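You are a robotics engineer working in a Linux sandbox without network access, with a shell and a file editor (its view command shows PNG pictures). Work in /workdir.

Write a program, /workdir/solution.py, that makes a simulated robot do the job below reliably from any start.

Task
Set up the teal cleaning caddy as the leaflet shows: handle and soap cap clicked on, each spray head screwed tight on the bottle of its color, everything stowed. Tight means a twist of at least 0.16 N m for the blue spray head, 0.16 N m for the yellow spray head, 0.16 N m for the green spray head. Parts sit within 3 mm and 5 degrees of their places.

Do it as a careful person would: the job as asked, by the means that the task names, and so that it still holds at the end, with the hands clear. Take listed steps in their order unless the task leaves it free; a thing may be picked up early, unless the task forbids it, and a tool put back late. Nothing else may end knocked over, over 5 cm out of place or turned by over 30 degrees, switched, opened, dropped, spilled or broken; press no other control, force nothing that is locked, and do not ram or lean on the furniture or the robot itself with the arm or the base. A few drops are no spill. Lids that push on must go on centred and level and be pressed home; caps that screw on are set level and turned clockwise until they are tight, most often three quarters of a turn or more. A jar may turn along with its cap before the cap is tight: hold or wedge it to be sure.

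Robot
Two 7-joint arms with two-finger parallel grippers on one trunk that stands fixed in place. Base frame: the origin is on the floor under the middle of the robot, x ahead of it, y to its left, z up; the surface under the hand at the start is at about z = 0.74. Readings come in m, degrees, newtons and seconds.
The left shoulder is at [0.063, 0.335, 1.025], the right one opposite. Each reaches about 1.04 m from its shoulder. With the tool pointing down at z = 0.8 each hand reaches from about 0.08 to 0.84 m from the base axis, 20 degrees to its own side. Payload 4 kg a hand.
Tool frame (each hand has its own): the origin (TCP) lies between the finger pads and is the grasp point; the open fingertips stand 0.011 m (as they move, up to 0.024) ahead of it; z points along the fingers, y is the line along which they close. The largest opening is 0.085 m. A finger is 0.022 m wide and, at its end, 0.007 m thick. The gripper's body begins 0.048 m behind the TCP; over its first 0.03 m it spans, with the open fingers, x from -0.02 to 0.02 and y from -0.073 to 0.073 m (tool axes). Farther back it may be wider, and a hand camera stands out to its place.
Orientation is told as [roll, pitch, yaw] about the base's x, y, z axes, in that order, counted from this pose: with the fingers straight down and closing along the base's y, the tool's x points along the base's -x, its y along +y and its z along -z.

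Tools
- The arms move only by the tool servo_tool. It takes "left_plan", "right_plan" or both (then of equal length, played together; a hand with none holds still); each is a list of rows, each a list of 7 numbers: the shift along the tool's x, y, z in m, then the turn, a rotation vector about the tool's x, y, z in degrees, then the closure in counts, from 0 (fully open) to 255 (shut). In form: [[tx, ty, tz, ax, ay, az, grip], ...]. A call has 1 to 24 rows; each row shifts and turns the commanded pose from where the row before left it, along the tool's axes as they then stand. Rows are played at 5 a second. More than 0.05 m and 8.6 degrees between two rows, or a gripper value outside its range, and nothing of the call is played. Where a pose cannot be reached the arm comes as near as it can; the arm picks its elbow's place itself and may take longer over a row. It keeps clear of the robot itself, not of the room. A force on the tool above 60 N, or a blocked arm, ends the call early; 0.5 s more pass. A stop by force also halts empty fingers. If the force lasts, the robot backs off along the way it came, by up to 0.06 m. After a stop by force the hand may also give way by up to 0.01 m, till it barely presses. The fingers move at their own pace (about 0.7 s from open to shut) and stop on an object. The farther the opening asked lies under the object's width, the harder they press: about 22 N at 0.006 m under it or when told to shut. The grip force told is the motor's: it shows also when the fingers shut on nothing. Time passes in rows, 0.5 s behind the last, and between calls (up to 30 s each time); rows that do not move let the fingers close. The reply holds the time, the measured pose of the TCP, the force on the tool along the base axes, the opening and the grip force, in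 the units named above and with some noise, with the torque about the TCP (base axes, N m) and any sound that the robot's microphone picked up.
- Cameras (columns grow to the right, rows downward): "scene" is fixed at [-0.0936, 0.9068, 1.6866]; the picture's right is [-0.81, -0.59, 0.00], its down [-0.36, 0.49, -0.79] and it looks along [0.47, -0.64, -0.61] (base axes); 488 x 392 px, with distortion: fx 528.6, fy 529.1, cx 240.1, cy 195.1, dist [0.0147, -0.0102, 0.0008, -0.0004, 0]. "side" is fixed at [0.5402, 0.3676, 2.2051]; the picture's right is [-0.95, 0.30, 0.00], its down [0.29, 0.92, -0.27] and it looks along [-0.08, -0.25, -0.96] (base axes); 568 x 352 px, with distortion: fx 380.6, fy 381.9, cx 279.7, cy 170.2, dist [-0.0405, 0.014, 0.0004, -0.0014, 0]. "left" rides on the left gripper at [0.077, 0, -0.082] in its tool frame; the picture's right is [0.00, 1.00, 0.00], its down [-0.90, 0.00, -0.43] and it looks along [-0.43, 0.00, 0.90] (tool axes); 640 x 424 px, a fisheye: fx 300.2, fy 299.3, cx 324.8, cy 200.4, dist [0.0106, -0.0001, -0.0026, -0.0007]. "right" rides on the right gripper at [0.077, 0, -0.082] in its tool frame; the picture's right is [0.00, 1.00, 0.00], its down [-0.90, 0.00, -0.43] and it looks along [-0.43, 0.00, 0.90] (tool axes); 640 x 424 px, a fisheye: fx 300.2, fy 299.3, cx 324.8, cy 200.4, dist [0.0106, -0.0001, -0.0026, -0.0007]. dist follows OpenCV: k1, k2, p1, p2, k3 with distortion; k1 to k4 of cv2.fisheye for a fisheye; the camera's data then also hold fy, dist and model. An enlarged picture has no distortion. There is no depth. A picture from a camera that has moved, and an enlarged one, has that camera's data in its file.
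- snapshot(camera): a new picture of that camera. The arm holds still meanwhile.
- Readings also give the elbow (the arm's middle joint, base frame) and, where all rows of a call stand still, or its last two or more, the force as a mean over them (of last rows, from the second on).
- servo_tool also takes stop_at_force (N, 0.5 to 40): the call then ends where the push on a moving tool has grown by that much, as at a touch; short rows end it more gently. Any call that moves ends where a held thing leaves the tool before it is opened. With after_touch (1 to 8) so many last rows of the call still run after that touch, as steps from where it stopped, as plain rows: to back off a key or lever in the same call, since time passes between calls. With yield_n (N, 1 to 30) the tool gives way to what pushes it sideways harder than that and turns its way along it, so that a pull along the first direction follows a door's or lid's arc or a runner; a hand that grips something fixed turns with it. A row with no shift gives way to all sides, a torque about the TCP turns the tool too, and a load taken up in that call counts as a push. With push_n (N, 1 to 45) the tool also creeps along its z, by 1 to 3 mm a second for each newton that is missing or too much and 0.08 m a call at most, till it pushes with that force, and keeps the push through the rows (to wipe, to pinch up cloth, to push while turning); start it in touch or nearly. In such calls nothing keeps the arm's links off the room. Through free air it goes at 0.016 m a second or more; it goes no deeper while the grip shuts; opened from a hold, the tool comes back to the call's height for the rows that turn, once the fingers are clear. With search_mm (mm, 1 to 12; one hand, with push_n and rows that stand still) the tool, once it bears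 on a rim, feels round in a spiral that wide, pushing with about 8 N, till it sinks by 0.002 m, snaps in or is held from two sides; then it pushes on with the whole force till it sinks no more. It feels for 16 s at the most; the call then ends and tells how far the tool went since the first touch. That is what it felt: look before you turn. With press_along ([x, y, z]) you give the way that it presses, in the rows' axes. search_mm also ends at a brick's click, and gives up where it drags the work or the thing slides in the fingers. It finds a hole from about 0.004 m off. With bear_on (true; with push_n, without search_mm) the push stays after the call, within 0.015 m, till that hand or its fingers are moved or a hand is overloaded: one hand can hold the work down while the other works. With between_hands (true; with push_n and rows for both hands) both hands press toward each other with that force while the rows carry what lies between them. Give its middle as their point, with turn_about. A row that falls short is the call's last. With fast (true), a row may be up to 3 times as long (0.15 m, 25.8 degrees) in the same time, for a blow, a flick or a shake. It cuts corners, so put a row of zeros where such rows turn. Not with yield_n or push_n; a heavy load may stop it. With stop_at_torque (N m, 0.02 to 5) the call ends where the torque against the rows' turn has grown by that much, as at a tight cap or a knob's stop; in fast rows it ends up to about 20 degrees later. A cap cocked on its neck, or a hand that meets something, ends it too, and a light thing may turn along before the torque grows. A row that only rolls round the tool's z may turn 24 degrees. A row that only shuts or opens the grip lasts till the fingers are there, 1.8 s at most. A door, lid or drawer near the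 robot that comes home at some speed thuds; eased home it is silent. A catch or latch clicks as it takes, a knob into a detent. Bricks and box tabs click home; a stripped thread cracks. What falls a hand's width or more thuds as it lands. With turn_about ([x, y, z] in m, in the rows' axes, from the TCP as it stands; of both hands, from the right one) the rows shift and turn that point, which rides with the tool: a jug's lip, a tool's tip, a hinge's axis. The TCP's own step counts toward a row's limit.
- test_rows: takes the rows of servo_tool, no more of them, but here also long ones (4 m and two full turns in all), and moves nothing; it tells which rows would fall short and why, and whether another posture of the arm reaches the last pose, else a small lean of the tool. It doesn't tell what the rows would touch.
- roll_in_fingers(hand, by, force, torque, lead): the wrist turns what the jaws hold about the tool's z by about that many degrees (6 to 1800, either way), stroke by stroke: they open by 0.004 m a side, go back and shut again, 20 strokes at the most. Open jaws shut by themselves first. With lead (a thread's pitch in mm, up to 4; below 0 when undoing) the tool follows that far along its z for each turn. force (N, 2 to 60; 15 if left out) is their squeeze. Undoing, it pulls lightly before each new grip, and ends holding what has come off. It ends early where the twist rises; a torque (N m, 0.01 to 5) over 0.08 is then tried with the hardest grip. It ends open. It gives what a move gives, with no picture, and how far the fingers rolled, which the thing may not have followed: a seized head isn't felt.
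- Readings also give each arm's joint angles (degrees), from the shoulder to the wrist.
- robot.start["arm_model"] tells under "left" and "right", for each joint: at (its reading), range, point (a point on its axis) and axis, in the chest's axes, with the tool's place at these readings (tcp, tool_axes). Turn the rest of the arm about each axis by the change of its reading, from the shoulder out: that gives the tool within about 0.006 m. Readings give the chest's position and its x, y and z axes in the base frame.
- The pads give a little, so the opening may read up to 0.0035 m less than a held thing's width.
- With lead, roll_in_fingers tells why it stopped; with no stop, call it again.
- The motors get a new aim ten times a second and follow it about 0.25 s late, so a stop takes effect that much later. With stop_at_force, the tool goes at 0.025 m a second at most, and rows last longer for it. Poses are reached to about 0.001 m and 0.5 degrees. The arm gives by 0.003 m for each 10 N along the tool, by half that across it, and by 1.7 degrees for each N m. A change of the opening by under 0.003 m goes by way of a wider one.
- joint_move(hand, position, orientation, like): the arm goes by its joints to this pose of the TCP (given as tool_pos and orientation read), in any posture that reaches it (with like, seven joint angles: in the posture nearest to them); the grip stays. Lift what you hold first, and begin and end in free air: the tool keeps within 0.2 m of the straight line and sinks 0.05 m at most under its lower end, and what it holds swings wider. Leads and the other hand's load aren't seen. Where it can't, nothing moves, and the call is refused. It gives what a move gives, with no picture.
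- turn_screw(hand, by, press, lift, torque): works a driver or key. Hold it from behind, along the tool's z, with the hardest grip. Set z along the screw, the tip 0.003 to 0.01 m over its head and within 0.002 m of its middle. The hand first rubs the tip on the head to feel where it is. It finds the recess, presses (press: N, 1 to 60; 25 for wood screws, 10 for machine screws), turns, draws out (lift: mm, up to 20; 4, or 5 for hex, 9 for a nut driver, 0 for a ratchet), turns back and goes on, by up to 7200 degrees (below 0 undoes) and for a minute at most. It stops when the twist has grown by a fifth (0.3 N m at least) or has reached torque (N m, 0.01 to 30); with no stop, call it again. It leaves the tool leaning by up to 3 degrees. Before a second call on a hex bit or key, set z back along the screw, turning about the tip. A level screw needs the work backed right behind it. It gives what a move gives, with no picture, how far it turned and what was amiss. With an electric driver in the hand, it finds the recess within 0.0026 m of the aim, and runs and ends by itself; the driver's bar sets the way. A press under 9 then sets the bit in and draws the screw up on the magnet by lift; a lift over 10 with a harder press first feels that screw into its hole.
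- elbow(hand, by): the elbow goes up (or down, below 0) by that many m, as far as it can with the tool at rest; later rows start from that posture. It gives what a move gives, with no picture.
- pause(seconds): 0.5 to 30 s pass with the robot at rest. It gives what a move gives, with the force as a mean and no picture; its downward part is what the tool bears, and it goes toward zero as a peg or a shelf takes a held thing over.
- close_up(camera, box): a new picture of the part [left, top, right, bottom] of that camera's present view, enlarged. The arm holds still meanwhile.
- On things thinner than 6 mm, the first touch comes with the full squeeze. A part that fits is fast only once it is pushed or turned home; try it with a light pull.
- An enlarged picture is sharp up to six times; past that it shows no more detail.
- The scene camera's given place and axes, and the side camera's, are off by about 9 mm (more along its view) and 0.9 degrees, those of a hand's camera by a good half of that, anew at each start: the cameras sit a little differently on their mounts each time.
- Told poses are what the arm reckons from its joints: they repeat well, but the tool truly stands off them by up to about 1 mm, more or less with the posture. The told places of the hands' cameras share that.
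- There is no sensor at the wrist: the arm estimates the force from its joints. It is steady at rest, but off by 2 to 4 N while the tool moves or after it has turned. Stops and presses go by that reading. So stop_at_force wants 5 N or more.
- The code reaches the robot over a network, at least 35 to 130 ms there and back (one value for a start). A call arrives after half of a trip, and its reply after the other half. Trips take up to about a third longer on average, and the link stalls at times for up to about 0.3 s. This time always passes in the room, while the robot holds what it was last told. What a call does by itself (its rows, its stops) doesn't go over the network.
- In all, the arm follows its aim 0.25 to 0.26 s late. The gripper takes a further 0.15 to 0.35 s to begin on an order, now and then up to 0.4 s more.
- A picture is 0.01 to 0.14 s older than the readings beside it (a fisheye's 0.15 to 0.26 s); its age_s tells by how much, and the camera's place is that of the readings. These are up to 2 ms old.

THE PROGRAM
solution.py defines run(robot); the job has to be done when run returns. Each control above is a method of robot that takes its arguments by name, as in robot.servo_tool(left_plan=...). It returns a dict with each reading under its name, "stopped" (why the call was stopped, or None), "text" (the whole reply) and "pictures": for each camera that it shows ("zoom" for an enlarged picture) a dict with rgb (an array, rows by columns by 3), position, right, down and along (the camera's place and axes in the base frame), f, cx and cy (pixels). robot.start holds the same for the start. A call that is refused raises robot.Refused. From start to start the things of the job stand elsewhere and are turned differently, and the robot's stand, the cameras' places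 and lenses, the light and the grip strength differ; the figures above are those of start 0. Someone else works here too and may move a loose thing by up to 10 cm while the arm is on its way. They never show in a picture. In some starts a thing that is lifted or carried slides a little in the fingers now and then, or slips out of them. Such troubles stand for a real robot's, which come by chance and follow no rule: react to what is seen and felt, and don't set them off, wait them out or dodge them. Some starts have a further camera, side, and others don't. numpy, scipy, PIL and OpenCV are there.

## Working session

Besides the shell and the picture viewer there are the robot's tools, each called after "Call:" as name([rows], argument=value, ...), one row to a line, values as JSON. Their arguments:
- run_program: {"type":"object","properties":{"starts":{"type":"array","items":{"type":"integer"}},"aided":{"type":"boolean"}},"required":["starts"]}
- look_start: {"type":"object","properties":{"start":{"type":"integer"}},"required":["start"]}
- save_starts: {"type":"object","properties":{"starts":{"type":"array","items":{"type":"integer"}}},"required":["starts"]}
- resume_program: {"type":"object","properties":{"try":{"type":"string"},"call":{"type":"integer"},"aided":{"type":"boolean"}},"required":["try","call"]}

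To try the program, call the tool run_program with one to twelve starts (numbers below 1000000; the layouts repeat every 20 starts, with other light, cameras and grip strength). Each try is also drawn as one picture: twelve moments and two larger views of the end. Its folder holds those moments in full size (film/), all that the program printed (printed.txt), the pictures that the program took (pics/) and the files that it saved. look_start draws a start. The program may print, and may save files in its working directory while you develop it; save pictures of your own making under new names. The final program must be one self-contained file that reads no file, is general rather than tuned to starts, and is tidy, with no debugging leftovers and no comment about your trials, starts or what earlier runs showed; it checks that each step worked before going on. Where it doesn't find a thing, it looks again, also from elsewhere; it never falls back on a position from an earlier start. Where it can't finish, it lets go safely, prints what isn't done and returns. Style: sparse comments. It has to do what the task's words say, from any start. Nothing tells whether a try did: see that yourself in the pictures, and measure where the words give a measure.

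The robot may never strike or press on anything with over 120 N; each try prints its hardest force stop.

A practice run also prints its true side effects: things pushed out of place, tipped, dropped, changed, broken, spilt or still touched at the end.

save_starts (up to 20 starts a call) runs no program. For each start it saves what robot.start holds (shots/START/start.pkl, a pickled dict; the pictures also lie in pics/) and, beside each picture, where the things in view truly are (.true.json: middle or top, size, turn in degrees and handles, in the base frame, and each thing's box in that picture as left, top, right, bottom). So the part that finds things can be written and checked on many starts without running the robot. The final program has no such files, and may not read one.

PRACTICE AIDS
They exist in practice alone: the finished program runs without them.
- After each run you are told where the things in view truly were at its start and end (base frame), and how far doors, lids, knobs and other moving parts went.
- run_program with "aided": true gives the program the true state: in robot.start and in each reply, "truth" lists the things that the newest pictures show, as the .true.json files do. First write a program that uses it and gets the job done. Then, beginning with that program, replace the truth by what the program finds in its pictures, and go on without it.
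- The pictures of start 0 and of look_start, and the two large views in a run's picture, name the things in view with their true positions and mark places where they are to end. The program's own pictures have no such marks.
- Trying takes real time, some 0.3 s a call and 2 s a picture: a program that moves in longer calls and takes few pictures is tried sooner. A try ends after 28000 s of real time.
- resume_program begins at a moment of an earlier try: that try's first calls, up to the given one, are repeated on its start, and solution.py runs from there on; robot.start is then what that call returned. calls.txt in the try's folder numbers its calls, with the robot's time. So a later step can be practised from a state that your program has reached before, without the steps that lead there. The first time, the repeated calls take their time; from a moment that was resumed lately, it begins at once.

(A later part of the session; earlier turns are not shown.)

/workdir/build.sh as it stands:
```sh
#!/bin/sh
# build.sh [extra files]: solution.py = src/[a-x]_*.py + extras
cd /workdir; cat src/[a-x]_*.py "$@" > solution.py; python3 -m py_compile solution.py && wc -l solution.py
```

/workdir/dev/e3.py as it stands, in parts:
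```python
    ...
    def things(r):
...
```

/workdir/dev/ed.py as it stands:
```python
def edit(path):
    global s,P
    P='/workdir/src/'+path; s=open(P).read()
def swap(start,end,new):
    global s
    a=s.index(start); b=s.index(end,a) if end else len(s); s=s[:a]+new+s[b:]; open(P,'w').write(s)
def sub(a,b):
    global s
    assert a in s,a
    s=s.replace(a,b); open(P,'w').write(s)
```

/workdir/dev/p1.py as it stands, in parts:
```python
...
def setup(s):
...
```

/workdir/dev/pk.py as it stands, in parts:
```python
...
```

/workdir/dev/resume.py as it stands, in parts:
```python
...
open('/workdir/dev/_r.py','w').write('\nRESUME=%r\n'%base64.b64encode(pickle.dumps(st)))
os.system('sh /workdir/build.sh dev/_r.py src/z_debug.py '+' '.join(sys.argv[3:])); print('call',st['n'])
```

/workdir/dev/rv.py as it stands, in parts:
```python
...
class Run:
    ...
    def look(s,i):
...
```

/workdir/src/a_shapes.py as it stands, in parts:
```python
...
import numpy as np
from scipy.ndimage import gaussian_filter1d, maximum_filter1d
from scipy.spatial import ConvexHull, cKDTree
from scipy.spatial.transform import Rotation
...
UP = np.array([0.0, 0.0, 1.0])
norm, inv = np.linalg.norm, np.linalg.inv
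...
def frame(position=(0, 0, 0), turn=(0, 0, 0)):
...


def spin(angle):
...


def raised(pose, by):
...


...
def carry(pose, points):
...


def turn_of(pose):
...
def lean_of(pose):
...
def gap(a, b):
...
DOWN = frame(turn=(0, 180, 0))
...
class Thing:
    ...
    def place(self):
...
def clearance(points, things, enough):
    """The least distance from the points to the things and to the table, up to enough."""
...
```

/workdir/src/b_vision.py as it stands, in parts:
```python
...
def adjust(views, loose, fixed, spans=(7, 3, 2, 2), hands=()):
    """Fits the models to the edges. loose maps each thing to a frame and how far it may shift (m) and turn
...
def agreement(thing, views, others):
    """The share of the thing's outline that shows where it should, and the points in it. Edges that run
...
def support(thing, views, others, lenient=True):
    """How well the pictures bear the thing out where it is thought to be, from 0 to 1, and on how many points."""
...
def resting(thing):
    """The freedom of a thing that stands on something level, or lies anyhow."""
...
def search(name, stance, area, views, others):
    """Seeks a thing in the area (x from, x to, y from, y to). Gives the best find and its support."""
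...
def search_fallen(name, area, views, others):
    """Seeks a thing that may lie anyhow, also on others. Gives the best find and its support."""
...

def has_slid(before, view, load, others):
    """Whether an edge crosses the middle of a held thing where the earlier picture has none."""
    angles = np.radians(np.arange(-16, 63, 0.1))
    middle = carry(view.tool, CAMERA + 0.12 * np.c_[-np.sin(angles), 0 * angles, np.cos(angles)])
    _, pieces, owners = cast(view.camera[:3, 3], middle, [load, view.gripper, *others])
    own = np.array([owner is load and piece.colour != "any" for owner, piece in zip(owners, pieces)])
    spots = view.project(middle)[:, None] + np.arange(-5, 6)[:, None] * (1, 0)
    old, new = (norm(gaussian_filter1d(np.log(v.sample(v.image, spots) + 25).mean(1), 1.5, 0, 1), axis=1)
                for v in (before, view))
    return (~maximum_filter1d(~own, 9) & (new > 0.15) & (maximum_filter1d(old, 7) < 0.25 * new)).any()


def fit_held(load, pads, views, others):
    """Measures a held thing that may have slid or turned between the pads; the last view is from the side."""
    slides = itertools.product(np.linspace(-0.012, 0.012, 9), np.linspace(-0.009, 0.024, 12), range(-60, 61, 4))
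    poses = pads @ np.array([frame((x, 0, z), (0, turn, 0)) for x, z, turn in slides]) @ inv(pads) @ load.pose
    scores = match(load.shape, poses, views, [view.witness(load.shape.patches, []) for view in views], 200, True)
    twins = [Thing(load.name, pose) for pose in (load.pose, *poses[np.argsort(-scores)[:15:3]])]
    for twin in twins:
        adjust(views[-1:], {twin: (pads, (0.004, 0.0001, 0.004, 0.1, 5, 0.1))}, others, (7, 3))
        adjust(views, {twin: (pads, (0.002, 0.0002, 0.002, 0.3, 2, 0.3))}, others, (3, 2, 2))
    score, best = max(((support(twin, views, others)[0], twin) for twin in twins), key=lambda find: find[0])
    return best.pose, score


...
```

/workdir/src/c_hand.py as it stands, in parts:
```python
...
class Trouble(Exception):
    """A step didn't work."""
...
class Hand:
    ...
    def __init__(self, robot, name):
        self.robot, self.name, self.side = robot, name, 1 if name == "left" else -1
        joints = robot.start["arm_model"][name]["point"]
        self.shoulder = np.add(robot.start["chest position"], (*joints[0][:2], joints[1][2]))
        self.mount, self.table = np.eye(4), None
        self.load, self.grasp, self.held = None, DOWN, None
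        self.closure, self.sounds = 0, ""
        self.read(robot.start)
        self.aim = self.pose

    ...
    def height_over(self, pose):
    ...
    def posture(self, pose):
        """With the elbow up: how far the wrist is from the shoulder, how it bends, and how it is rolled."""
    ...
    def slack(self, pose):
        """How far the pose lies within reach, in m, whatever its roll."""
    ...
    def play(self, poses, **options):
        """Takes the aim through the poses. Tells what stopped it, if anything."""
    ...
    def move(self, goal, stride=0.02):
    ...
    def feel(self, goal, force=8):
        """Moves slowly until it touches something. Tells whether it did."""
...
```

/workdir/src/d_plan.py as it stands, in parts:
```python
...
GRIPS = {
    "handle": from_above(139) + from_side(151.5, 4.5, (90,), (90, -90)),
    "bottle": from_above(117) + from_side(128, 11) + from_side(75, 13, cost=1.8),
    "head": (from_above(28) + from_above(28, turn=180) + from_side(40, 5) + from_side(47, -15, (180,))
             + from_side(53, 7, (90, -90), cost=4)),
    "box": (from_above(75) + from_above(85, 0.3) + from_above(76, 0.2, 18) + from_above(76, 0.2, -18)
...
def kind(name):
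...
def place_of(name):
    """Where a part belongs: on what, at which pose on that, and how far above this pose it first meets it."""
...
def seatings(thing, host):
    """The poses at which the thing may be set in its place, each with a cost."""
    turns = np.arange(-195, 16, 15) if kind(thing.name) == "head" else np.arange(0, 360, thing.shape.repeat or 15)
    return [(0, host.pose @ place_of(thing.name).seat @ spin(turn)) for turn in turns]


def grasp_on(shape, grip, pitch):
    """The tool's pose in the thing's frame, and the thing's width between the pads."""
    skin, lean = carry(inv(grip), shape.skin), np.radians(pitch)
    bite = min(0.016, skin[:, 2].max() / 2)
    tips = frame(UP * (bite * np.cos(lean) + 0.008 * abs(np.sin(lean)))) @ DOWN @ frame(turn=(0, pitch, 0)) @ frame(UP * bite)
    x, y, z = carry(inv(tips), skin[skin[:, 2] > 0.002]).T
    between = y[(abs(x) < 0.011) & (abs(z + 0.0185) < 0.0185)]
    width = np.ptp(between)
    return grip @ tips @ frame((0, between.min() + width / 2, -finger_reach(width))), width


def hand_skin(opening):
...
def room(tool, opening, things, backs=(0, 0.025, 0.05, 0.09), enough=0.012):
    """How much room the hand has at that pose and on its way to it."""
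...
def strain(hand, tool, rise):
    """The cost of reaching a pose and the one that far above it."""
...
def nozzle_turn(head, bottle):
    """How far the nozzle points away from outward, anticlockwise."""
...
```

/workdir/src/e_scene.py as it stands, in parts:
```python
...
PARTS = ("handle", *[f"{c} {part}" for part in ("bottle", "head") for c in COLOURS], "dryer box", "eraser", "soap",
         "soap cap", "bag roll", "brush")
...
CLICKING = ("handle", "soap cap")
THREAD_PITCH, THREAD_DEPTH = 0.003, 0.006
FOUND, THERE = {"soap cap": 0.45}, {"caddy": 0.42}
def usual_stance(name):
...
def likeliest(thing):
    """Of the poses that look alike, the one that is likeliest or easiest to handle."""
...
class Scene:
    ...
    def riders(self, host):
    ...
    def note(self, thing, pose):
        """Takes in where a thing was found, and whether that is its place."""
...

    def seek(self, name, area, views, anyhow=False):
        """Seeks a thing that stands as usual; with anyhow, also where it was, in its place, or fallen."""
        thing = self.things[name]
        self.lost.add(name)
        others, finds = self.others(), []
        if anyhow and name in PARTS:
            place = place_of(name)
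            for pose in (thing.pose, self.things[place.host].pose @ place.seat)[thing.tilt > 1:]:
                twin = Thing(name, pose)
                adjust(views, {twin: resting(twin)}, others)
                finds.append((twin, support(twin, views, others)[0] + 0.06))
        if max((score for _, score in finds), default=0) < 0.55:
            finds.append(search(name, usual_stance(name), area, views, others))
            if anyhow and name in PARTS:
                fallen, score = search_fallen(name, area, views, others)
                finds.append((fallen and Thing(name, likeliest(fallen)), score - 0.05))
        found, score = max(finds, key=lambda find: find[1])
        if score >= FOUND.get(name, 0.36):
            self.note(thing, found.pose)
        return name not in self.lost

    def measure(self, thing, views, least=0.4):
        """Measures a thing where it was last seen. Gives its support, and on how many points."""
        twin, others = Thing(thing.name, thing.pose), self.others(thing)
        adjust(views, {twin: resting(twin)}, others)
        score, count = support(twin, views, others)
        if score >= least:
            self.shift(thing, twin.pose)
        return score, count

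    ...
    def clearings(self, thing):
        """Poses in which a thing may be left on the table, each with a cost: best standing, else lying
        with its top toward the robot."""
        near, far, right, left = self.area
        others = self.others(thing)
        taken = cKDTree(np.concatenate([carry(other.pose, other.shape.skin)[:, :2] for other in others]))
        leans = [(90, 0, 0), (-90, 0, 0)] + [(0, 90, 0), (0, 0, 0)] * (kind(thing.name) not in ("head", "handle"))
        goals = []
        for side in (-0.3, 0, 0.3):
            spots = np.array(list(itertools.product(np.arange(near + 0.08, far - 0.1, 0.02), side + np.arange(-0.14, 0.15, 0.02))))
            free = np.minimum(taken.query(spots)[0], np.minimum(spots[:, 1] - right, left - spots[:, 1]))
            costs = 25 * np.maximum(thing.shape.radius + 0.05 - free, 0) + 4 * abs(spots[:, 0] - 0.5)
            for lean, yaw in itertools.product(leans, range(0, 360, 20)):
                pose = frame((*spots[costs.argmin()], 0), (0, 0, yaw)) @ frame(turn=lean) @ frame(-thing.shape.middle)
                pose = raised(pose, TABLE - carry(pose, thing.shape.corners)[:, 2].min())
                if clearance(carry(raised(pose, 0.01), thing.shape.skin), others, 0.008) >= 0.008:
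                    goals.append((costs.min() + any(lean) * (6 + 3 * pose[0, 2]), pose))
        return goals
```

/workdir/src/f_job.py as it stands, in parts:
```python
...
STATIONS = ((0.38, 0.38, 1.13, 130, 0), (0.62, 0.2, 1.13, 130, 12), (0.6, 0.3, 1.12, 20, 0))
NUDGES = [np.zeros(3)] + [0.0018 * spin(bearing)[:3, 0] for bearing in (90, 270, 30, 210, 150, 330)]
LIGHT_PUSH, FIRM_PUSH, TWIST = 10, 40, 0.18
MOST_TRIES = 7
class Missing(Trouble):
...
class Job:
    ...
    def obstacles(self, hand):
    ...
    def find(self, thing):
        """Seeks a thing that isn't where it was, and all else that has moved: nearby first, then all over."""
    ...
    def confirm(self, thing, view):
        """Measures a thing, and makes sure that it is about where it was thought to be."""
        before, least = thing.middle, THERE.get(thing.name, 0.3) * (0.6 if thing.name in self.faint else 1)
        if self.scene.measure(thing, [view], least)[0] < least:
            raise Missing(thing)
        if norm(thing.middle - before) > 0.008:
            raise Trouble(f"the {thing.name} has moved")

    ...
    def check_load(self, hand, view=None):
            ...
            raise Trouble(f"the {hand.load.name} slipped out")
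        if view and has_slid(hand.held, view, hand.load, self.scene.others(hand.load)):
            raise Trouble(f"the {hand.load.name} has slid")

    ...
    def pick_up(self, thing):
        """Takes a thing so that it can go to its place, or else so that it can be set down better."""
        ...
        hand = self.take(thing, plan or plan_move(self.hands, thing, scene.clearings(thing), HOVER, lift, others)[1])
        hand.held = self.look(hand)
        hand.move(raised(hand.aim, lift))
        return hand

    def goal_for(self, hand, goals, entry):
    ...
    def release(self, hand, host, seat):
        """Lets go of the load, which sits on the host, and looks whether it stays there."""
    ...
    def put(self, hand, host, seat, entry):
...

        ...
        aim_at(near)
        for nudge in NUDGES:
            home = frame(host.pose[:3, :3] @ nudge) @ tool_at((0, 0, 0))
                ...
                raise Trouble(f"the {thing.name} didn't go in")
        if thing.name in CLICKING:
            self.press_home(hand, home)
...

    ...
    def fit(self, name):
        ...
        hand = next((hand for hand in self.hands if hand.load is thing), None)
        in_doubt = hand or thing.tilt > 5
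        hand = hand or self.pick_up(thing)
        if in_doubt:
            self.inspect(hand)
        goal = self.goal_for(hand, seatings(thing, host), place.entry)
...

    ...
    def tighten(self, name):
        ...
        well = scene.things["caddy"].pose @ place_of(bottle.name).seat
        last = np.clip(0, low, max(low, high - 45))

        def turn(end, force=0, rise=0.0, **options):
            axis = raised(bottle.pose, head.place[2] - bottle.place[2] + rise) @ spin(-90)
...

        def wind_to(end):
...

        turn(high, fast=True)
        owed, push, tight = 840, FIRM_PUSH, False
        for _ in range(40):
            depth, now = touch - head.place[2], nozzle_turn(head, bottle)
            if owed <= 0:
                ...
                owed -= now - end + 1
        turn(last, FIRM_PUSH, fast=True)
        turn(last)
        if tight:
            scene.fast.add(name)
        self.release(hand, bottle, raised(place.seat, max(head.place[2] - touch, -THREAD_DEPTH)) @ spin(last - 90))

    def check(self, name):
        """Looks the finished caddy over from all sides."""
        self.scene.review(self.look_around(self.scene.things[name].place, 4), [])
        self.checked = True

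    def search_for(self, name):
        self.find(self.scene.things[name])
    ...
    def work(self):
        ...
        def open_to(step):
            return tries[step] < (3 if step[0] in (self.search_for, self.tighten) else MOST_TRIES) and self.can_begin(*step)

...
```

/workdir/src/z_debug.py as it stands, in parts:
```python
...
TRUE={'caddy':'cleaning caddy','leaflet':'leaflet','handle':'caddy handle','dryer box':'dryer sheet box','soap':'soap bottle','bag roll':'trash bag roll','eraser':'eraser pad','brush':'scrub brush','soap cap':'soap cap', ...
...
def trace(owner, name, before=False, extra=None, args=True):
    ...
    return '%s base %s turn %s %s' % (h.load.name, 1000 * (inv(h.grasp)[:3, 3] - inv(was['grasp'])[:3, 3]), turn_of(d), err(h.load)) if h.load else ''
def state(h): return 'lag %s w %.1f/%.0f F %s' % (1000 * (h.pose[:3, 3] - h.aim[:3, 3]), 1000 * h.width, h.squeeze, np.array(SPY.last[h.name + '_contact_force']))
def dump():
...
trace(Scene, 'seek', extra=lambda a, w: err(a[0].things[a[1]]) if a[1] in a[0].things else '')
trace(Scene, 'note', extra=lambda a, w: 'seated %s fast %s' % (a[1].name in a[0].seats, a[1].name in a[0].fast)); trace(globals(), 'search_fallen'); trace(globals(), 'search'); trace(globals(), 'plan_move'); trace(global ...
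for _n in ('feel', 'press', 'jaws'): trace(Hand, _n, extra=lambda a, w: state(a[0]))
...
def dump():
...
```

View /workdir/dev/t.png

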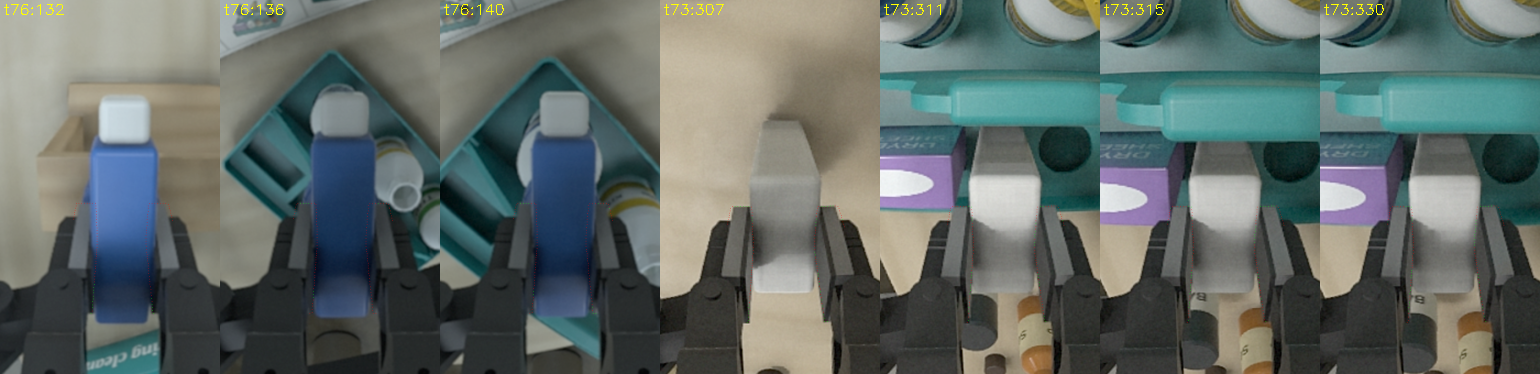

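```bash
cd /workdir/dev; export OMP_NUM_THREADS=1 OPENBLAS_NUM_THREADS=1; python3 - <<'E'
from ed import *
edit('e_scene.py')
sub("for pose in (thing.pose, self.things[place.host].pose @ place.seat)[thing.tilt > 1:]:","for pose in [self.things[place.host].pose @ place.seat] + ([thing.pose] if thing.tilt < 1 else []):")
E
cat > s1.py <<'E'
"""pairs of (held, later) pictures with the true slide"""
from rv import *
np.set_printoptions(suppress=True,precision=1,linewidth=200)
def pairs(prefixes):
    for d in sorted(f for p in prefixes for f in glob.glob(f'/workdir/runs/{p}*')):
        R=Run(os.path.basename(d)); first=None
        for i,l in enumerate(R.looks):
            h=[h for h in l['hands'] if h['name']==l['hand']][0]
            if not h['load']: continue
            t=l['truth'].get(TRUE[h['load']])
            if not t: continue
            c=carry(inv(h['pose']),np.array(t['centre']))
            if first and first[1]['load']==h['load'] and first[1]['name']==h['name'] and l['n']-R.looks[first[0]]['n']<22 and abs(first[1]['width']-h['width'])<.002:
                v0=R.look(first[0])[0]; v,T,_=R.look(i); load=T.pop(h['load'])
                yield '%s:%d-%d %s'%(d[-2:],R.looks[first[0]]['n'],l['n'],h['load']),v0,v,load,list(T.values()),1000*(c-first[2])
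                if gap(h['pose'],h['pose'])[0]==0 and abs(h['pose'][0,3]-.48)<.003 and abs(abs(h['pose'][1,3])-.05)<.003: first=(i,h,c)
            else: first=(i,h,c)
def differential(v0,v,load,others):
    out=[]
    for view,oth in ((v0,[]),(v,others)):
        tw=Thing(load.name,view.tool@inv(v.tool)@load.pose) if not out else Thing(load.name,v.tool@out[0])
        pads=view.tool@frame(UP*.012)
        adjust([view],{tw:(pads,(.004,.0003,.004,.2,4,.2))},oth,(5,3,2)); out.append(inv(view.tool)@tw.pose)
    return 1000*(carry(out[1],load.shape.middle)-carry(out[0],load.shape.middle))
if __name__=='__main__':
    rows=[]
    for name,v0,v,load,others,true in pairs(sys.argv[1:]):
        rows.append((name,true,has_slid(v0,v,load,others),differential(v0,v,load,others)))
    pickle.dump(rows,open('/tmp/s1.pkl','wb')); print(len(rows))
    for name,true,flag,d in rows:
        if norm(true)>2.2 or flag or norm(d)>2: print(name,true,int(flag),d)
E
time python3 s1.py 025 026 027
```

```text
258
61:226-232 yellow head [-4.   0.8  2.9] 1 [-0.6 -0.   1.7]
61:226-236 yellow head [-3.3  0.8  3.1] 0 [-0.9 -0.   1.7]
61:354-358 green head [ 0.7  0.  -0.3] 0 [-2.8 -0.1 -1.5]
61:354-363 green head [2.7 0.2 2.9] 1 [1.3 0.  3.4]
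61:354-370 green head [2.9 0.2 2.5] 1 [-0.5 -0.1  2.2]
61:503-518 soap [-0.8  0.   0. ] 0 [-2.5 -0.  -1.6]
63:151-156 blue head [-0.4  0.5 -0.6] 0 [ 2.3 -0.  -1.3]
63:290-301 green head [-2.6 -0.1  2.9] 1 [-0.3 -0.   1.7]
63:290-310 green head [-3.2 -0.6  2.9] 1 [-0.2 -0.1  1.5]
63:503-508 bag roll [-0.2  0.  -0.2] 1 [ 0.2  0.  -0.4]
64:52-56 blue bottle [-1.   0.5  3.7] 1 [-0.8 -0.   3.3]
65:23-27 handle [-0.1  0.5  0.1] 0 [-1.9 -0.   0.7]
65:562-573 brush [-0.2 -0.1  0. ] 1 [-0.  -0.1 -0.7]
67:106-111 yellow bottle [-34.2   0.3 -11.7] 1 [-1.   0.  -1.4]
67:106-127 yellow bottle [-33.7   0.2 -11.1] 1 [-1.4  0.  -1.1]
72:22-26 handle [-0.6  0.5  7.7] 1 [3.9 0.  5.1]
72:22-31 handle [0.2 1.1 8.3] 0 [-0.8 -0.1  5.3]
68:22-25 handle [-1.7  0.2  2.8] 1 [ 0.8 -0.   2.5]
68:22-30 handle [-0.6  2.   2.1] 0 [-2.  -0.   2.3]
68:22-35 handle [-1.3  0.4  2.7] 1 [ 0.8 -0.   2.2]
68:22-39 handle [-1.2  0.6  2.5] 1 [ 1. -0.  2.]
68:125-130 blue head [-0.4 -0.7 -0. ] 0 [ 2.6 -0.  -0.9]
68:125-135 blue head [-0.2 -1.1  0.2] 0 [ 3.  -0.  -0.7]
68:303-308 green head [0.4 0.1 0.1] 0 [-2.3 -0.   2. ]
68:486-495 green head [ 2.  -0.3  3.6] 0 [-2.4 -0.   2.7]
73:307-315 eraser [-0.8  0.3 -0.1] 1 [-0.8 -0.1  0.6]
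73:321-330 eraser [1.1 0.4 0.1] 1 [-0.7 -0.1  0.8]
73:334-343 eraser [1.  0.2 0.3] 1 [-0.9 -0.1  0.9]
73:365-378 eraser [ 0.5 -0.6 -0.1] 1 [-0.7 -0.1  0.6]
73:403-413 eraser [ 0.4 -0.   0.7] 1 [-0.8 -0.1  0.7]
76:76-81 yellow bottle [ 0.5 -0.6 10.7] 1 [ 2.2 -0.1  3.8]
76:76-87 yellow bottle [0.4 0.6 9.7] 1 [ 2.3 -0.   3.5]
76:132-136 blue head [-3.2 -1.1  3.7] 0 [-0.7  0.1  2.5]
76:132-140 blue head [-3.2 -1.   4.2] 0 [-0.6  0.   2.7]
76:302-316 dryer box [ 1.8 -0.2 15.1] 1 [1.3 0.1 3.1]
real	0m53.491s
user	0m50.434s
sys	0m1.017s
```

```bash
cd /workdir/dev; export OMP_NUM_THREADS=1 OPENBLAS_NUM_THREADS=1; cat > s2.py <<'E'
from s1 import *
def slide_of(before,view,load,others):
    twin=Thing(load.name,before.tool@inv(view.tool)@load.pose); out=[]
    for v,oth in ((before,[]),(view,others)):
        if out: twin.pose=view.tool@inv(before.tool)@twin.pose
        adjust([v],{twin:(v.tool@frame(UP*.012),(.004,.0003,.004,.2,4,.2))},oth,(5,3,2))
        out.append((carry(inv(v.tool),twin.middle),*agreement(twin,[v],oth)))
    return 1000*(out[1][0]-out[0][0]),out[1][1]/max(out[0][1],1e-3),out[0][1],out[1][2]
rows=[(name,true,*slide_of(v0,v,load,others)) for name,v0,v,load,others,true in pairs(sys.argv[1:])]
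ok=[r for r in rows if norm(r[1])<2.3]
print('dz',np.percentile([r[2][2] for r in ok],[0,1,5,50,95,99,100]),'ratio',np.percentile([100*r[3] for r in ok],[0,1,5,50]),'agree',np.percentile([100*r[4] for r in ok],[0,1,5,50]))
for r in rows:
    if (norm(r[1])>=2.3)!=(r[2][2]>1.2) or r[3]<.6: print(r[0],r[1],r[2],'%.2f %.2f %d'%r[3:])
E
python3 s2.py 025 026 027; cd ..; sed -n '/FIT dryer box/,/CRASH/p' runs/027_start76/log.txt | sed -E 's/ +/ /g' | cut -c1-140 | head -30
```

```text
dz [-1.6 -1.2 -0.7  0.   0.7  1.   2. ] ratio [ 33.3  50.6  68.8 100.1] agree [18.5 20.  30.4 54. ]
61:615-625 brush [ 0.2 -0.6  0.4] [-0.2 -0.   0.1] 0.55 0.54 87
63:503-512 bag roll [-0.3  0.2 -0.5] [ 0.1  0.  -0.2] 0.54 0.44 162
63:532-537 brush [ 0.5  0.5 -0.2] [-0.1 -0.   0.1] 0.46 0.60 84
63:532-541 brush [ 0.6  0.  -0.3] [-0.2  0.   0.1] 0.33 0.60 85
65:451-462 soap [ 0.1  0.5 -1.2] [-0.1 -0.   0.2] 0.58 0.53 171
65:494-500 soap cap [0.4 0.4 0.3] [ 0.3 -0.  -0.3] 0.53 0.31 103
65:562-577 brush [-0.6  0.3 -0.3] [-0.  -0.1 -0.8] 0.49 0.60 60
67:106-111 yellow bottle [-34.2   0.3 -11.7] [-1.   0.  -1.4] 0.11 0.57 288
67:106-127 yellow bottle [-33.7   0.2 -11.1] [-1.4  0.  -1.1] 0.22 0.57 287
68:303-308 green head [0.4 0.1 0.1] [-2.3 -0.   2. ] 2.12 0.27 93
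68:486-495 green head [ 2.  -0.3  3.6] [-2.4 -0.   2.7] 0.36 0.47 97
76:302-316 dryer box [ 1.8 -0.2 15.1] [1.3 0.1 3.1] 0.09 0.67 120
 287 591 FIT dryer box
 287 591 plan_move dryer box 0.036 0.02 -> (3.754 right pitch 24 w 30 open 60 roll 99) 
 287 591 PARK left
 289 598 travel left [ 420. 520. 1150.] -> None [-25. 13. 4. 73. -1. 94. 1.]
 292 606 travel right [ 739.4 -138.9 887.8] -> None [ 3. 70. -16. 21. -8. 91. 93.]
 293 606 measure dryer box 0.3 -> (0.811 120) by [ 0.8 -0.2 -0.2] -0.3 err [-0.1 -0.2 0.3] yaw 0.2 tilt 0.0/0
 295 610 feel right [ 740.3 -139. 840.8] 10 -> False lag [-0.4 0.2 -0.5] w 60.4/0 F [0.5 1.3 1. ]
 299 614 measure dryer box 0.3 -> (0.7895 120) by [ 0.3 -0.1 -0.3] 0.0 err [ 0.2 -0.2 -0. ] yaw 0.3 tilt 0.0/0
 300 616 jaws right 0.0268 -> None lag [-0.4 0.3 0.7] w 29.7/8 F [ 1.3 -0.1 0.5]
 301 617 jaws right 0.02555 -> None lag [-0.4 0.3 0.8] w 29.7/11 F [ 1.5 -0.2 0.5]
 308 632 TROUBLE the right hand fell short by 0.004 m and 0 degrees
 308 632 RECOVER 
 311 635 FIT dryer box
 313 642 travel right [ 493.9 -50. 1062. ] -> None [ 56. 16. 19. 90. 12. 56. -44.]
 315 647 travel left [ 480.1 158.1 1122.4] -> None [-10. 19. -0. 93. -52. 85. -67.]
 317 647 PARK left
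 319 652 travel left [ 420. 520. 1150.] -> None [-24. 13. 5. 73. -1. 94. 1.]
 319 652 check_load right -> None err [-7.9 0. 13. ] yaw -0.2 tilt 0.1/9
 319 652 inspect right -> 0.4498 dryer box base [ 8.9 -0. 17.6] turn [0. 9.2 0. ] err [-0.6 0. -0.2] yaw -0.2 tilt 9.2/9
 319 652 SET_ASIDE right
 320 658 travel right [ 512.9 -430.8 878.3] -> None [ 15. 27. 30. 112. -12. 31. -19.]
 320 658 LOWER right
 321 661 stopped: stopped in row 8 (right hand): touch
 321 661 feel right [ 512.9 -430.8 845.7] -> True lag [0. 0. 0.] w 29.7/10 F [-0.7 0.5 1.4]
 323 663 jaws right 0.0367 -> None lag [ 0. -0.1 0. ] w 37.3/0 F [ 0.1 0.7 -0.1]
 324 664 FIND dryer box
 325 668 travel right [ 577.2 -439.7 1063.5] -> None [ -4. 34. 18. 57. -10. 94. 4.]
 327 672 travel right [ 522.4 -344.7 1063.5] -> None [-1. 22. -2. 76. 5. 83. 73.]
 330 680 travel right [ 447.5 -474.4 1063.5] -> None [ 6. 14. 39. 89. -13. 78. -100.]
 331 680 measure caddy -> (0.684 138) by [0.1 3.2 0. ] -0.1 err [-1.3 3.8 -1.4] yaw -0.3 tilt 0.0/0
```

```bash
cd /workdir; sed -n '304,313p' runs/027_start76/calls.txt | cut -c1-200; ls runs/027_start76 runs/027_start76/film; cd dev; python3 - <<'E'
from rv import *
np.set_printoptions(suppress=True,precision=1,linewidth=200)
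R=Run('027_start76'); st=[s for k,s in R.steps if k==('fit','dryer box')]
for s in st:
    h=s['hands'][1]; print(s['n'],1000*h['pose'][:3,3],h['joints'],h['pose'][:3,2]*100,h['shoulder']*1000)
E
```

```text
304 620.6 s servo_tool
305 628.0 s servo_tool
306 629.4 s servo_tool
307 630.5 s servo_tool
308 631.7 s servo_tool
309 633.0 s servo_tool
310 634.1 s servo_tool
311 635.3 s servo_tool
312 640.5 s servo_tool
313 641.7 s servo_tool
runs/027_start76:
calls.txt
film
film.png
log.txt
pics
printed.txt
solution.py
state.pkl

runs/027_start76/film:
00_0s.png
01_24s.png
02_78s.png
03_104s.png
04_136s.png
05_176s.png
06_220s.png
07_282s.png
08_360s.png
09_453s.png
10_566s.png
11_680s.png
287 [ 419.3 -470.  1150.1] [-10.6, 9.6, 13.7, 76.9, -2.3, 93.6, 2.5] [   0.2   -0.1 -100. ] [  60.1 -330.  1024.9]
311 [649.7 198.3 918. ] [47.5, 59.1, 9.3, 38.1, -0.4, 60.5, -19.6] [ 36.4  17.1 -91.6] [  60.1 -330.  1024.9]
```

```bash
cd /workdir/dev; export OMP_NUM_THREADS=1 OPENBLAS_NUM_THREADS=1; python3 - <<'E'
from ed import *
edit('a_shapes.py')
sub("from scipy.ndimage import gaussian_filter1d, maximum_filter1d\n","")
edit('b_vision.py')
swap("def has_slid","def fit_held",'''def slide_of(load, before, view, others):
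    """How far a held thing has slid out of the fingers since the earlier picture; 4 mm if it can't be seen."""
    twin, places, scores = Thing(load.name, load.pose), [], []
    for last, picture, things in ((view, before, []), (before, view, others)):
        twin.pose = picture.tool @ inv(last.tool) @ twin.pose
        adjust([picture], {twin: (picture.tool @ frame(UP * 0.012), (0.004, 0.0003, 0.004, 0.2, 4, 0.2))}, things, (5, 3, 2))
        places.append(carry(inv(picture.tool), twin.middle)[2])
        scores.append(agreement(twin, [picture], things)[0])
    return places[1] - places[0] if scores[1] > 0.3 * scores[0] else 0.004


''')
edit('d_plan.py')
swap("    turns = np.arange(-195","def grasp_on",'''    seat = host.pose @ place_of(thing.name).seat
    if kind(thing.name) == "head":
        return [((nozzle / 150) ** 2, seat @ spin(nozzle - 90)) for nozzle in range(-105, 106, 15)]
    return [(0, seat @ spin(turn)) for turn in range(0, 360, thing.shape.repeat or 15)]


''')
edit('e_scene.py')
swap("    def seek(","    def measure(",'''    def seek(self, name, area, views, anyhow=False):
        """Seeks a thing that stands as usual; with anyhow, also where it was, in its place, or fallen."""
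        thing, finds = self.things[name], []
        self.lost.add(name)
        others = self.others()

        def try_at(pose, bonus):
            twin = Thing(name, pose)
            beside = others + [Thing(r.name, pose @ inv(thing.pose) @ r.pose) for r in self.riders(thing)]
            adjust(views, {twin: resting(twin)}, beside)
            finds.append((twin, support(twin, views, beside)[0] + bonus))

        if anyhow and thing.tilt < 1:
            try_at(thing.pose, 0.06)
        if anyhow and name in PARTS:
            try_at(self.things[place_of(name).host].pose @ place_of(name).seat, 0.06)
        if max((score for _, score in finds), default=0) < 0.55:
            finds.append(search(name, usual_stance(name), area, views, others))
            if finds[-1][0] and self.riders(thing):
                try_at(finds[-1][0].pose, 0)
            if anyhow and name in PARTS:
                fallen, score = search_fallen(name, area, views, others)
                finds.append((fallen and Thing(name, likeliest(fallen)), score - 0.05))
        found, score = max(finds, key=lambda find: find[1])
        if score >= FOUND.get(name, 0.36):
            self.note(thing, found.pose)
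        return name not in self.lost

''')
swap('''        """Poses in which''',"        near, far, right, left = self.area\n        others",'''        """Poses in which a thing may be left on the table, each with a cost: best standing, else lying
        with its top toward the robot, at worst as it is."""
''')
sub('''        leans = [(90, 0, 0), (-90, 0, 0)] + [(0, 90, 0), (0, 0, 0)] * (kind(thing.name) not in ("head", "handle"))
''','''        topples = 12 * (kind(thing.name) in ("head", "handle"))
        leans = {(0, 0, 0): 2 * topples, (90, 0, 0): 6, (-90, 0, 0): 6, (0, 90, 0): 6 + topples, (0, -90, 0): 6 + topples}
        leans.setdefault(tuple(turn_of(thing.pose)), 30)
''')
sub("goals.append((costs.min() + any(lean) * (6 + 3 * pose[0, 2]), pose))","goals.append((costs.min() + leans[lean] + 3 * pose[0, 2], pose))")
edit('f_job.py')
swap("NUDGES = ","LIGHT_PUSH",'''PECKS = [spin(way) @ frame((far, 0, 0)) @ spin(-way) for far, ways in ((0.0018, (0, 180, 60, 240, 120, 300)), (0.0035, (0, 180)))
         for way in ways]
SWEEPS = [frame((0, across, 0), (0, 0, turn)) for turn in (0, 0.7, -0.7) for across in (0.002, -0.002)]
''')
sub('''        if self.scene.measure(thing, [view], least)[0] < least:
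            raise Missing(thing)
''','''        score, count = self.scene.measure(thing, [view], least)
        if score < least and count > 30:
            raise Missing(thing)
''')
sub('''        if view and has_slid(hand.held, view, hand.load, self.scene.others(hand.load)):
''','''        if view and slide_of(hand.load, hand.held, view, self.scene.others(hand.load)) > hand.leeway:
            hand.leeway *= 1.5
''')
sub('''        hand.held = self.look(hand)
        hand.move(raised(hand.aim, lift))
        return hand
''','''        hand.held, hand.leeway = self.look(hand), 0.0012
        hand.move(raised(hand.aim, lift))
        return hand
''')
swap("        for nudge in NUDGES:","        if thing.name in CLICKING:",'''        nudges, hop = (SWEEPS, -0.001) if thing.name == "handle" else (PECKS, 0.004)
        for nudge in [np.eye(4), *nudges]:
            home = host.pose @ seat @ nudge @ hand.grasp
            if nudge[:2, 3].any():
                hand.play([raised(pose, hand.height_over(pose) + hop) for pose in (hand.pose, hand.pose, home, home, home)])
            hand.feel(raised(home, -0.003))
            if hand.height_over(home) < inside:
                break
        else:
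            raise Trouble(f"the {thing.name} didn't go in")
''')
sub('''        in_doubt = hand or thing.tilt > 5
        hand = hand or self.pick_up(thing)
        if in_doubt:
''','''        again, found = bool(hand), thing.pose
        hand = hand or self.pick_up(thing)
        if again or lean_of(found) > 5 or thing.shape.repeat and gap(found, thing.pose)[1] > 8:
''')
swap("        last = np.clip(0, low","        def turn(end",'''        outward, last = np.clip(0, low, high), np.clip(0, low, max(low, high - 45))

''')
swap("        turn(high, fast=True)","            depth, now",'''        worth_it = high - low >= 60 or abs(nozzle_turn(head, bottle) - outward) < 10
        turn(high if worth_it else outward, fast=True)
        owed, push, tight = 840, FIRM_PUSH, False
        for _ in range(80 * worth_it):
''')
swap("        turn(last, FIRM_PUSH, fast=True)","    def check(",'''        if tight:
            scene.fast.add(name)
            turn(last, FIRM_PUSH, fast=True)
            turn(last)
        if abs(nozzle_turn(head, bottle) - outward) > 3:
            wind_to(outward)
        turn(outward)
        self.release(hand, bottle, raised(place.seat, max(head.place[2] - touch, -THREAD_DEPTH)) @ spin(outward - 90))

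''')
sub("(3 if step[0] in (self.search_for, self.tighten) else MOST_TRIES)","(4 if step[0] in (self.search_for, self.tighten) else MOST_TRIES)")
edit('c_hand.py')
sub("self.load, self.grasp, self.held = None, DOWN, None","self.load, self.grasp, self.held, self.leeway = None, DOWN, None, 0")
edit('z_debug.py')
sub("trace(globals(), 'search_fallen');","trace(globals(), 'search_fallen'); trace(globals(), 'slide_of');")
sub("def state(h): return 'lag %s","def state(h): return 'z %.1f ' % (1000 * h.pose[2, 3]) + 'lag %s")
E
python3 undef.py; sed -n '/def tighten/,/def check(/p' ../src/f_job.py
```

```text
unused local sight {'weight'}
unused local match {'total'}
unused []
attrs {'entry', 'host', 'opening'}
long [735, 759, 1074, 1102, 1181, 1365, 1431, 1445, 1578]
    def tighten(self, name):
        """Works the head like a ratchet: pressed down, the bottle stands; lifted, it turns back with the head.
        The head is tight when it has sunk by the thread's depth and bears the twist."""
        scene, place = self.scene, place_of(name)
        head, bottle = scene.things[name], scene.things[place.host]
        plan, (low, high) = plan_turning(self.hands, head, bottle, scene.obstacles(head))[1] or (None, (0, 0))
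        hand, touch = self.take(head, plan), (bottle.pose @ place.seat)[2, 3]
        well = scene.things["caddy"].pose @ place_of(bottle.name).seat
        outward, last = np.clip(0, low, high), np.clip(0, low, max(low, high - 45))

        def turn(end, force=0, rise=0.0, **options):
            axis = raised(bottle.pose, head.place[2] - bottle.place[2] + rise) @ spin(-90)
            return self.stroke(hand, axis, nozzle_turn(head, bottle), end, force, **options)

        def wind_to(end):
            height = head.place[2]
            scene.shift(bottle, well)
            turn(end, rise=0.004, fast=True)
            head.pose = raised(head.pose, height - head.place[2])

        worth_it = high - low >= 60 or abs(nozzle_turn(head, bottle) - outward) < 10
        turn(high if worth_it else outward, fast=True)
        owed, push, tight = 840, FIRM_PUSH, False
        for _ in range(80 * worth_it):
            depth, now = touch - head.place[2], nozzle_turn(head, bottle)
            if owed <= 0:
                wind_to(min(high, last + 45))
                turn(nozzle_turn(head, bottle), push)
                tight = turn(last, push, stop_at_torque=TWIST) and depth > 0.8 * THREAD_DEPTH
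                owed, push = 150, push + 2
                if tight or push > FIRM_PUSH + 8:
                    break
            elif now - low < min(45, (high - low) / 2):
                wind_to(high)
            else:
                end = max(low, now - max(owed, 30))
                turn(end, LIGHT_PUSH if owed > 400 and depth < THREAD_DEPTH / 2 else push, fast=True)
                owed -= now - end + 1
        if tight:
            scene.fast.add(name)
            turn(last, FIRM_PUSH, fast=True)
            turn(last)
        if abs(nozzle_turn(head, bottle) - outward) > 3:
            wind_to(outward)
        turn(outward)
        self.release(hand, bottle, raised(place.seat, max(head.place[2] - touch, -THREAD_DEPTH)) @ spin(outward - 90))

    def check(self, name):
```

```bash
cd /workdir/dev; export OMP_NUM_THREADS=1 OPENBLAS_NUM_THREADS=1; python3 - <<'E'
from ed import *
edit('f_job.py')
sub("thing.shape.repeat and gap(found, thing.pose)[1] > 8:","thing.shape.repeat and abs(found[:3, 0] @ thing.pose[:3, 0]) < 0.99:")
E
cd ..; sh build.sh src/z_debug.py; cd dev; python3 - <<'E'
from p1 import *
for s in (1,3,0,5,9):
    hands,sc=setup(s); t=sc.things['handle']; others=sc.obstacles(t); goals=seatings(t,sc.things['caddy']); print('layout',s)
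    for (grip,cost) in GRIPS['handle'][1:]:
      for pitch in (0,):
        grasp,w=grasp_on(t.shape,grip,pitch)
        for h in hands:
            for _,g in goals:
                tool=g@grasp; L,b,r=h.posture(tool)
                if h.slack(tool)>0: print(' ',h.name,pitch,round(w*1000),'L %.2f bend %.0f roll %.0f strain %.1f room %.0f'%(L,b,r,strain(h,tool,.068),1000*room(tool,w+.002,others)),[(round(1000*clearance(carry(tool,hand_skin(w)),[o],.1)),o.name) for o in others if clearance(carry(tool,hand_skin(w)),[o],.1)<.005])
E
```

```text
2010 solution.py
layout 1
  left 0 161 L 0.47 bend 88 roll -92 strain 7.2 room -20 [(-20, 'caddy'), (-14, 'soap')]
  right 0 161 L 0.42 bend 94 roll -95 strain 7.1 room -20 [(-20, 'caddy'), (-14, 'soap')]
  left 0 161 L 0.47 bend 88 roll 88 strain 7.2 room -20 [(-20, 'caddy'), (-14, 'soap')]
  right 0 161 L 0.42 bend 94 roll 85 strain 7.1 room -20 [(-20, 'caddy'), (-14, 'soap')]
layout 3
  left 0 161 L 0.40 bend 94 roll -100 strain 7.1 room -20 [(-20, 'caddy'), (-12, 'green bottle'), (-6, 'stand')]
  right 0 161 L 0.64 bend 99 roll -127 strain 7.6 room -20 [(-20, 'caddy'), (-8, 'soap'), (-6, 'brush')]
  left 0 161 L 0.40 bend 94 roll 80 strain 7.1 room -20 [(-20, 'caddy'), (-11, 'green bottle'), (-7, 'stand')]
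  right 0 161 L 0.64 bend 99 roll 53 strain 7.1 room -20 [(-20, 'caddy'), (-7, 'soap'), (-6, 'brush')]
layout 0
  left 0 161 L 0.45 bend 90 roll -90 strain 7.1 room -20 [(-20, 'caddy'), (-5, 'blue bottle'), (2, 'green bottle')]
  right 0 161 L 0.52 bend 90 roll -102 strain 7.2 room -20 [(-20, 'caddy'), (-9, 'dryer box'), (-9, 'bag roll'), (-11, 'brush')]
  left 0 161 L 0.45 bend 90 roll 90 strain 7.1 room -20 [(-20, 'caddy'), (3, 'green bottle')]
  right 0 161 L 0.52 bend 90 roll 78 strain 7.1 room -20 [(-20, 'caddy'), (-14, 'dryer box'), (-1, 'bag roll'), (-8, 'brush')]
layout 5
  left 0 161 L 0.40 bend 97 roll -81 strain 7.1 room -20 [(-20, 'caddy'), (-8, 'blue bottle')]
  right 0 161 L 0.48 bend 87 roll -85 strain 7.2 room -20 [(-20, 'caddy'), (-8, 'blue bottle')]
  left 0 161 L 0.40 bend 97 roll 99 strain 7.1 room -20 [(-20, 'caddy'), (-8, 'blue bottle'), (-9, 'bag roll')]
  right 0 161 L 0.48 bend 87 roll 95 strain 7.2 room -20 [(-20, 'caddy'), (-8, 'blue bottle'), (-9, 'bag roll')]
layout 9
  left 0 161 L 0.49 bend 88 roll -97 strain 7.3 room -20 [(-20, 'caddy')]
  right 0 161 L 0.33 bend 103 roll -116 strain 7.3 room -20 [(-20, 'caddy')]
  left 0 161 L 0.49 bend 88 roll 83 strain 7.3 room -20 [(-20, 'caddy')]
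  right 0 161 L 0.33 bend 103 roll 64 strain 7.1 room -20 [(-20, 'caddy')]
```

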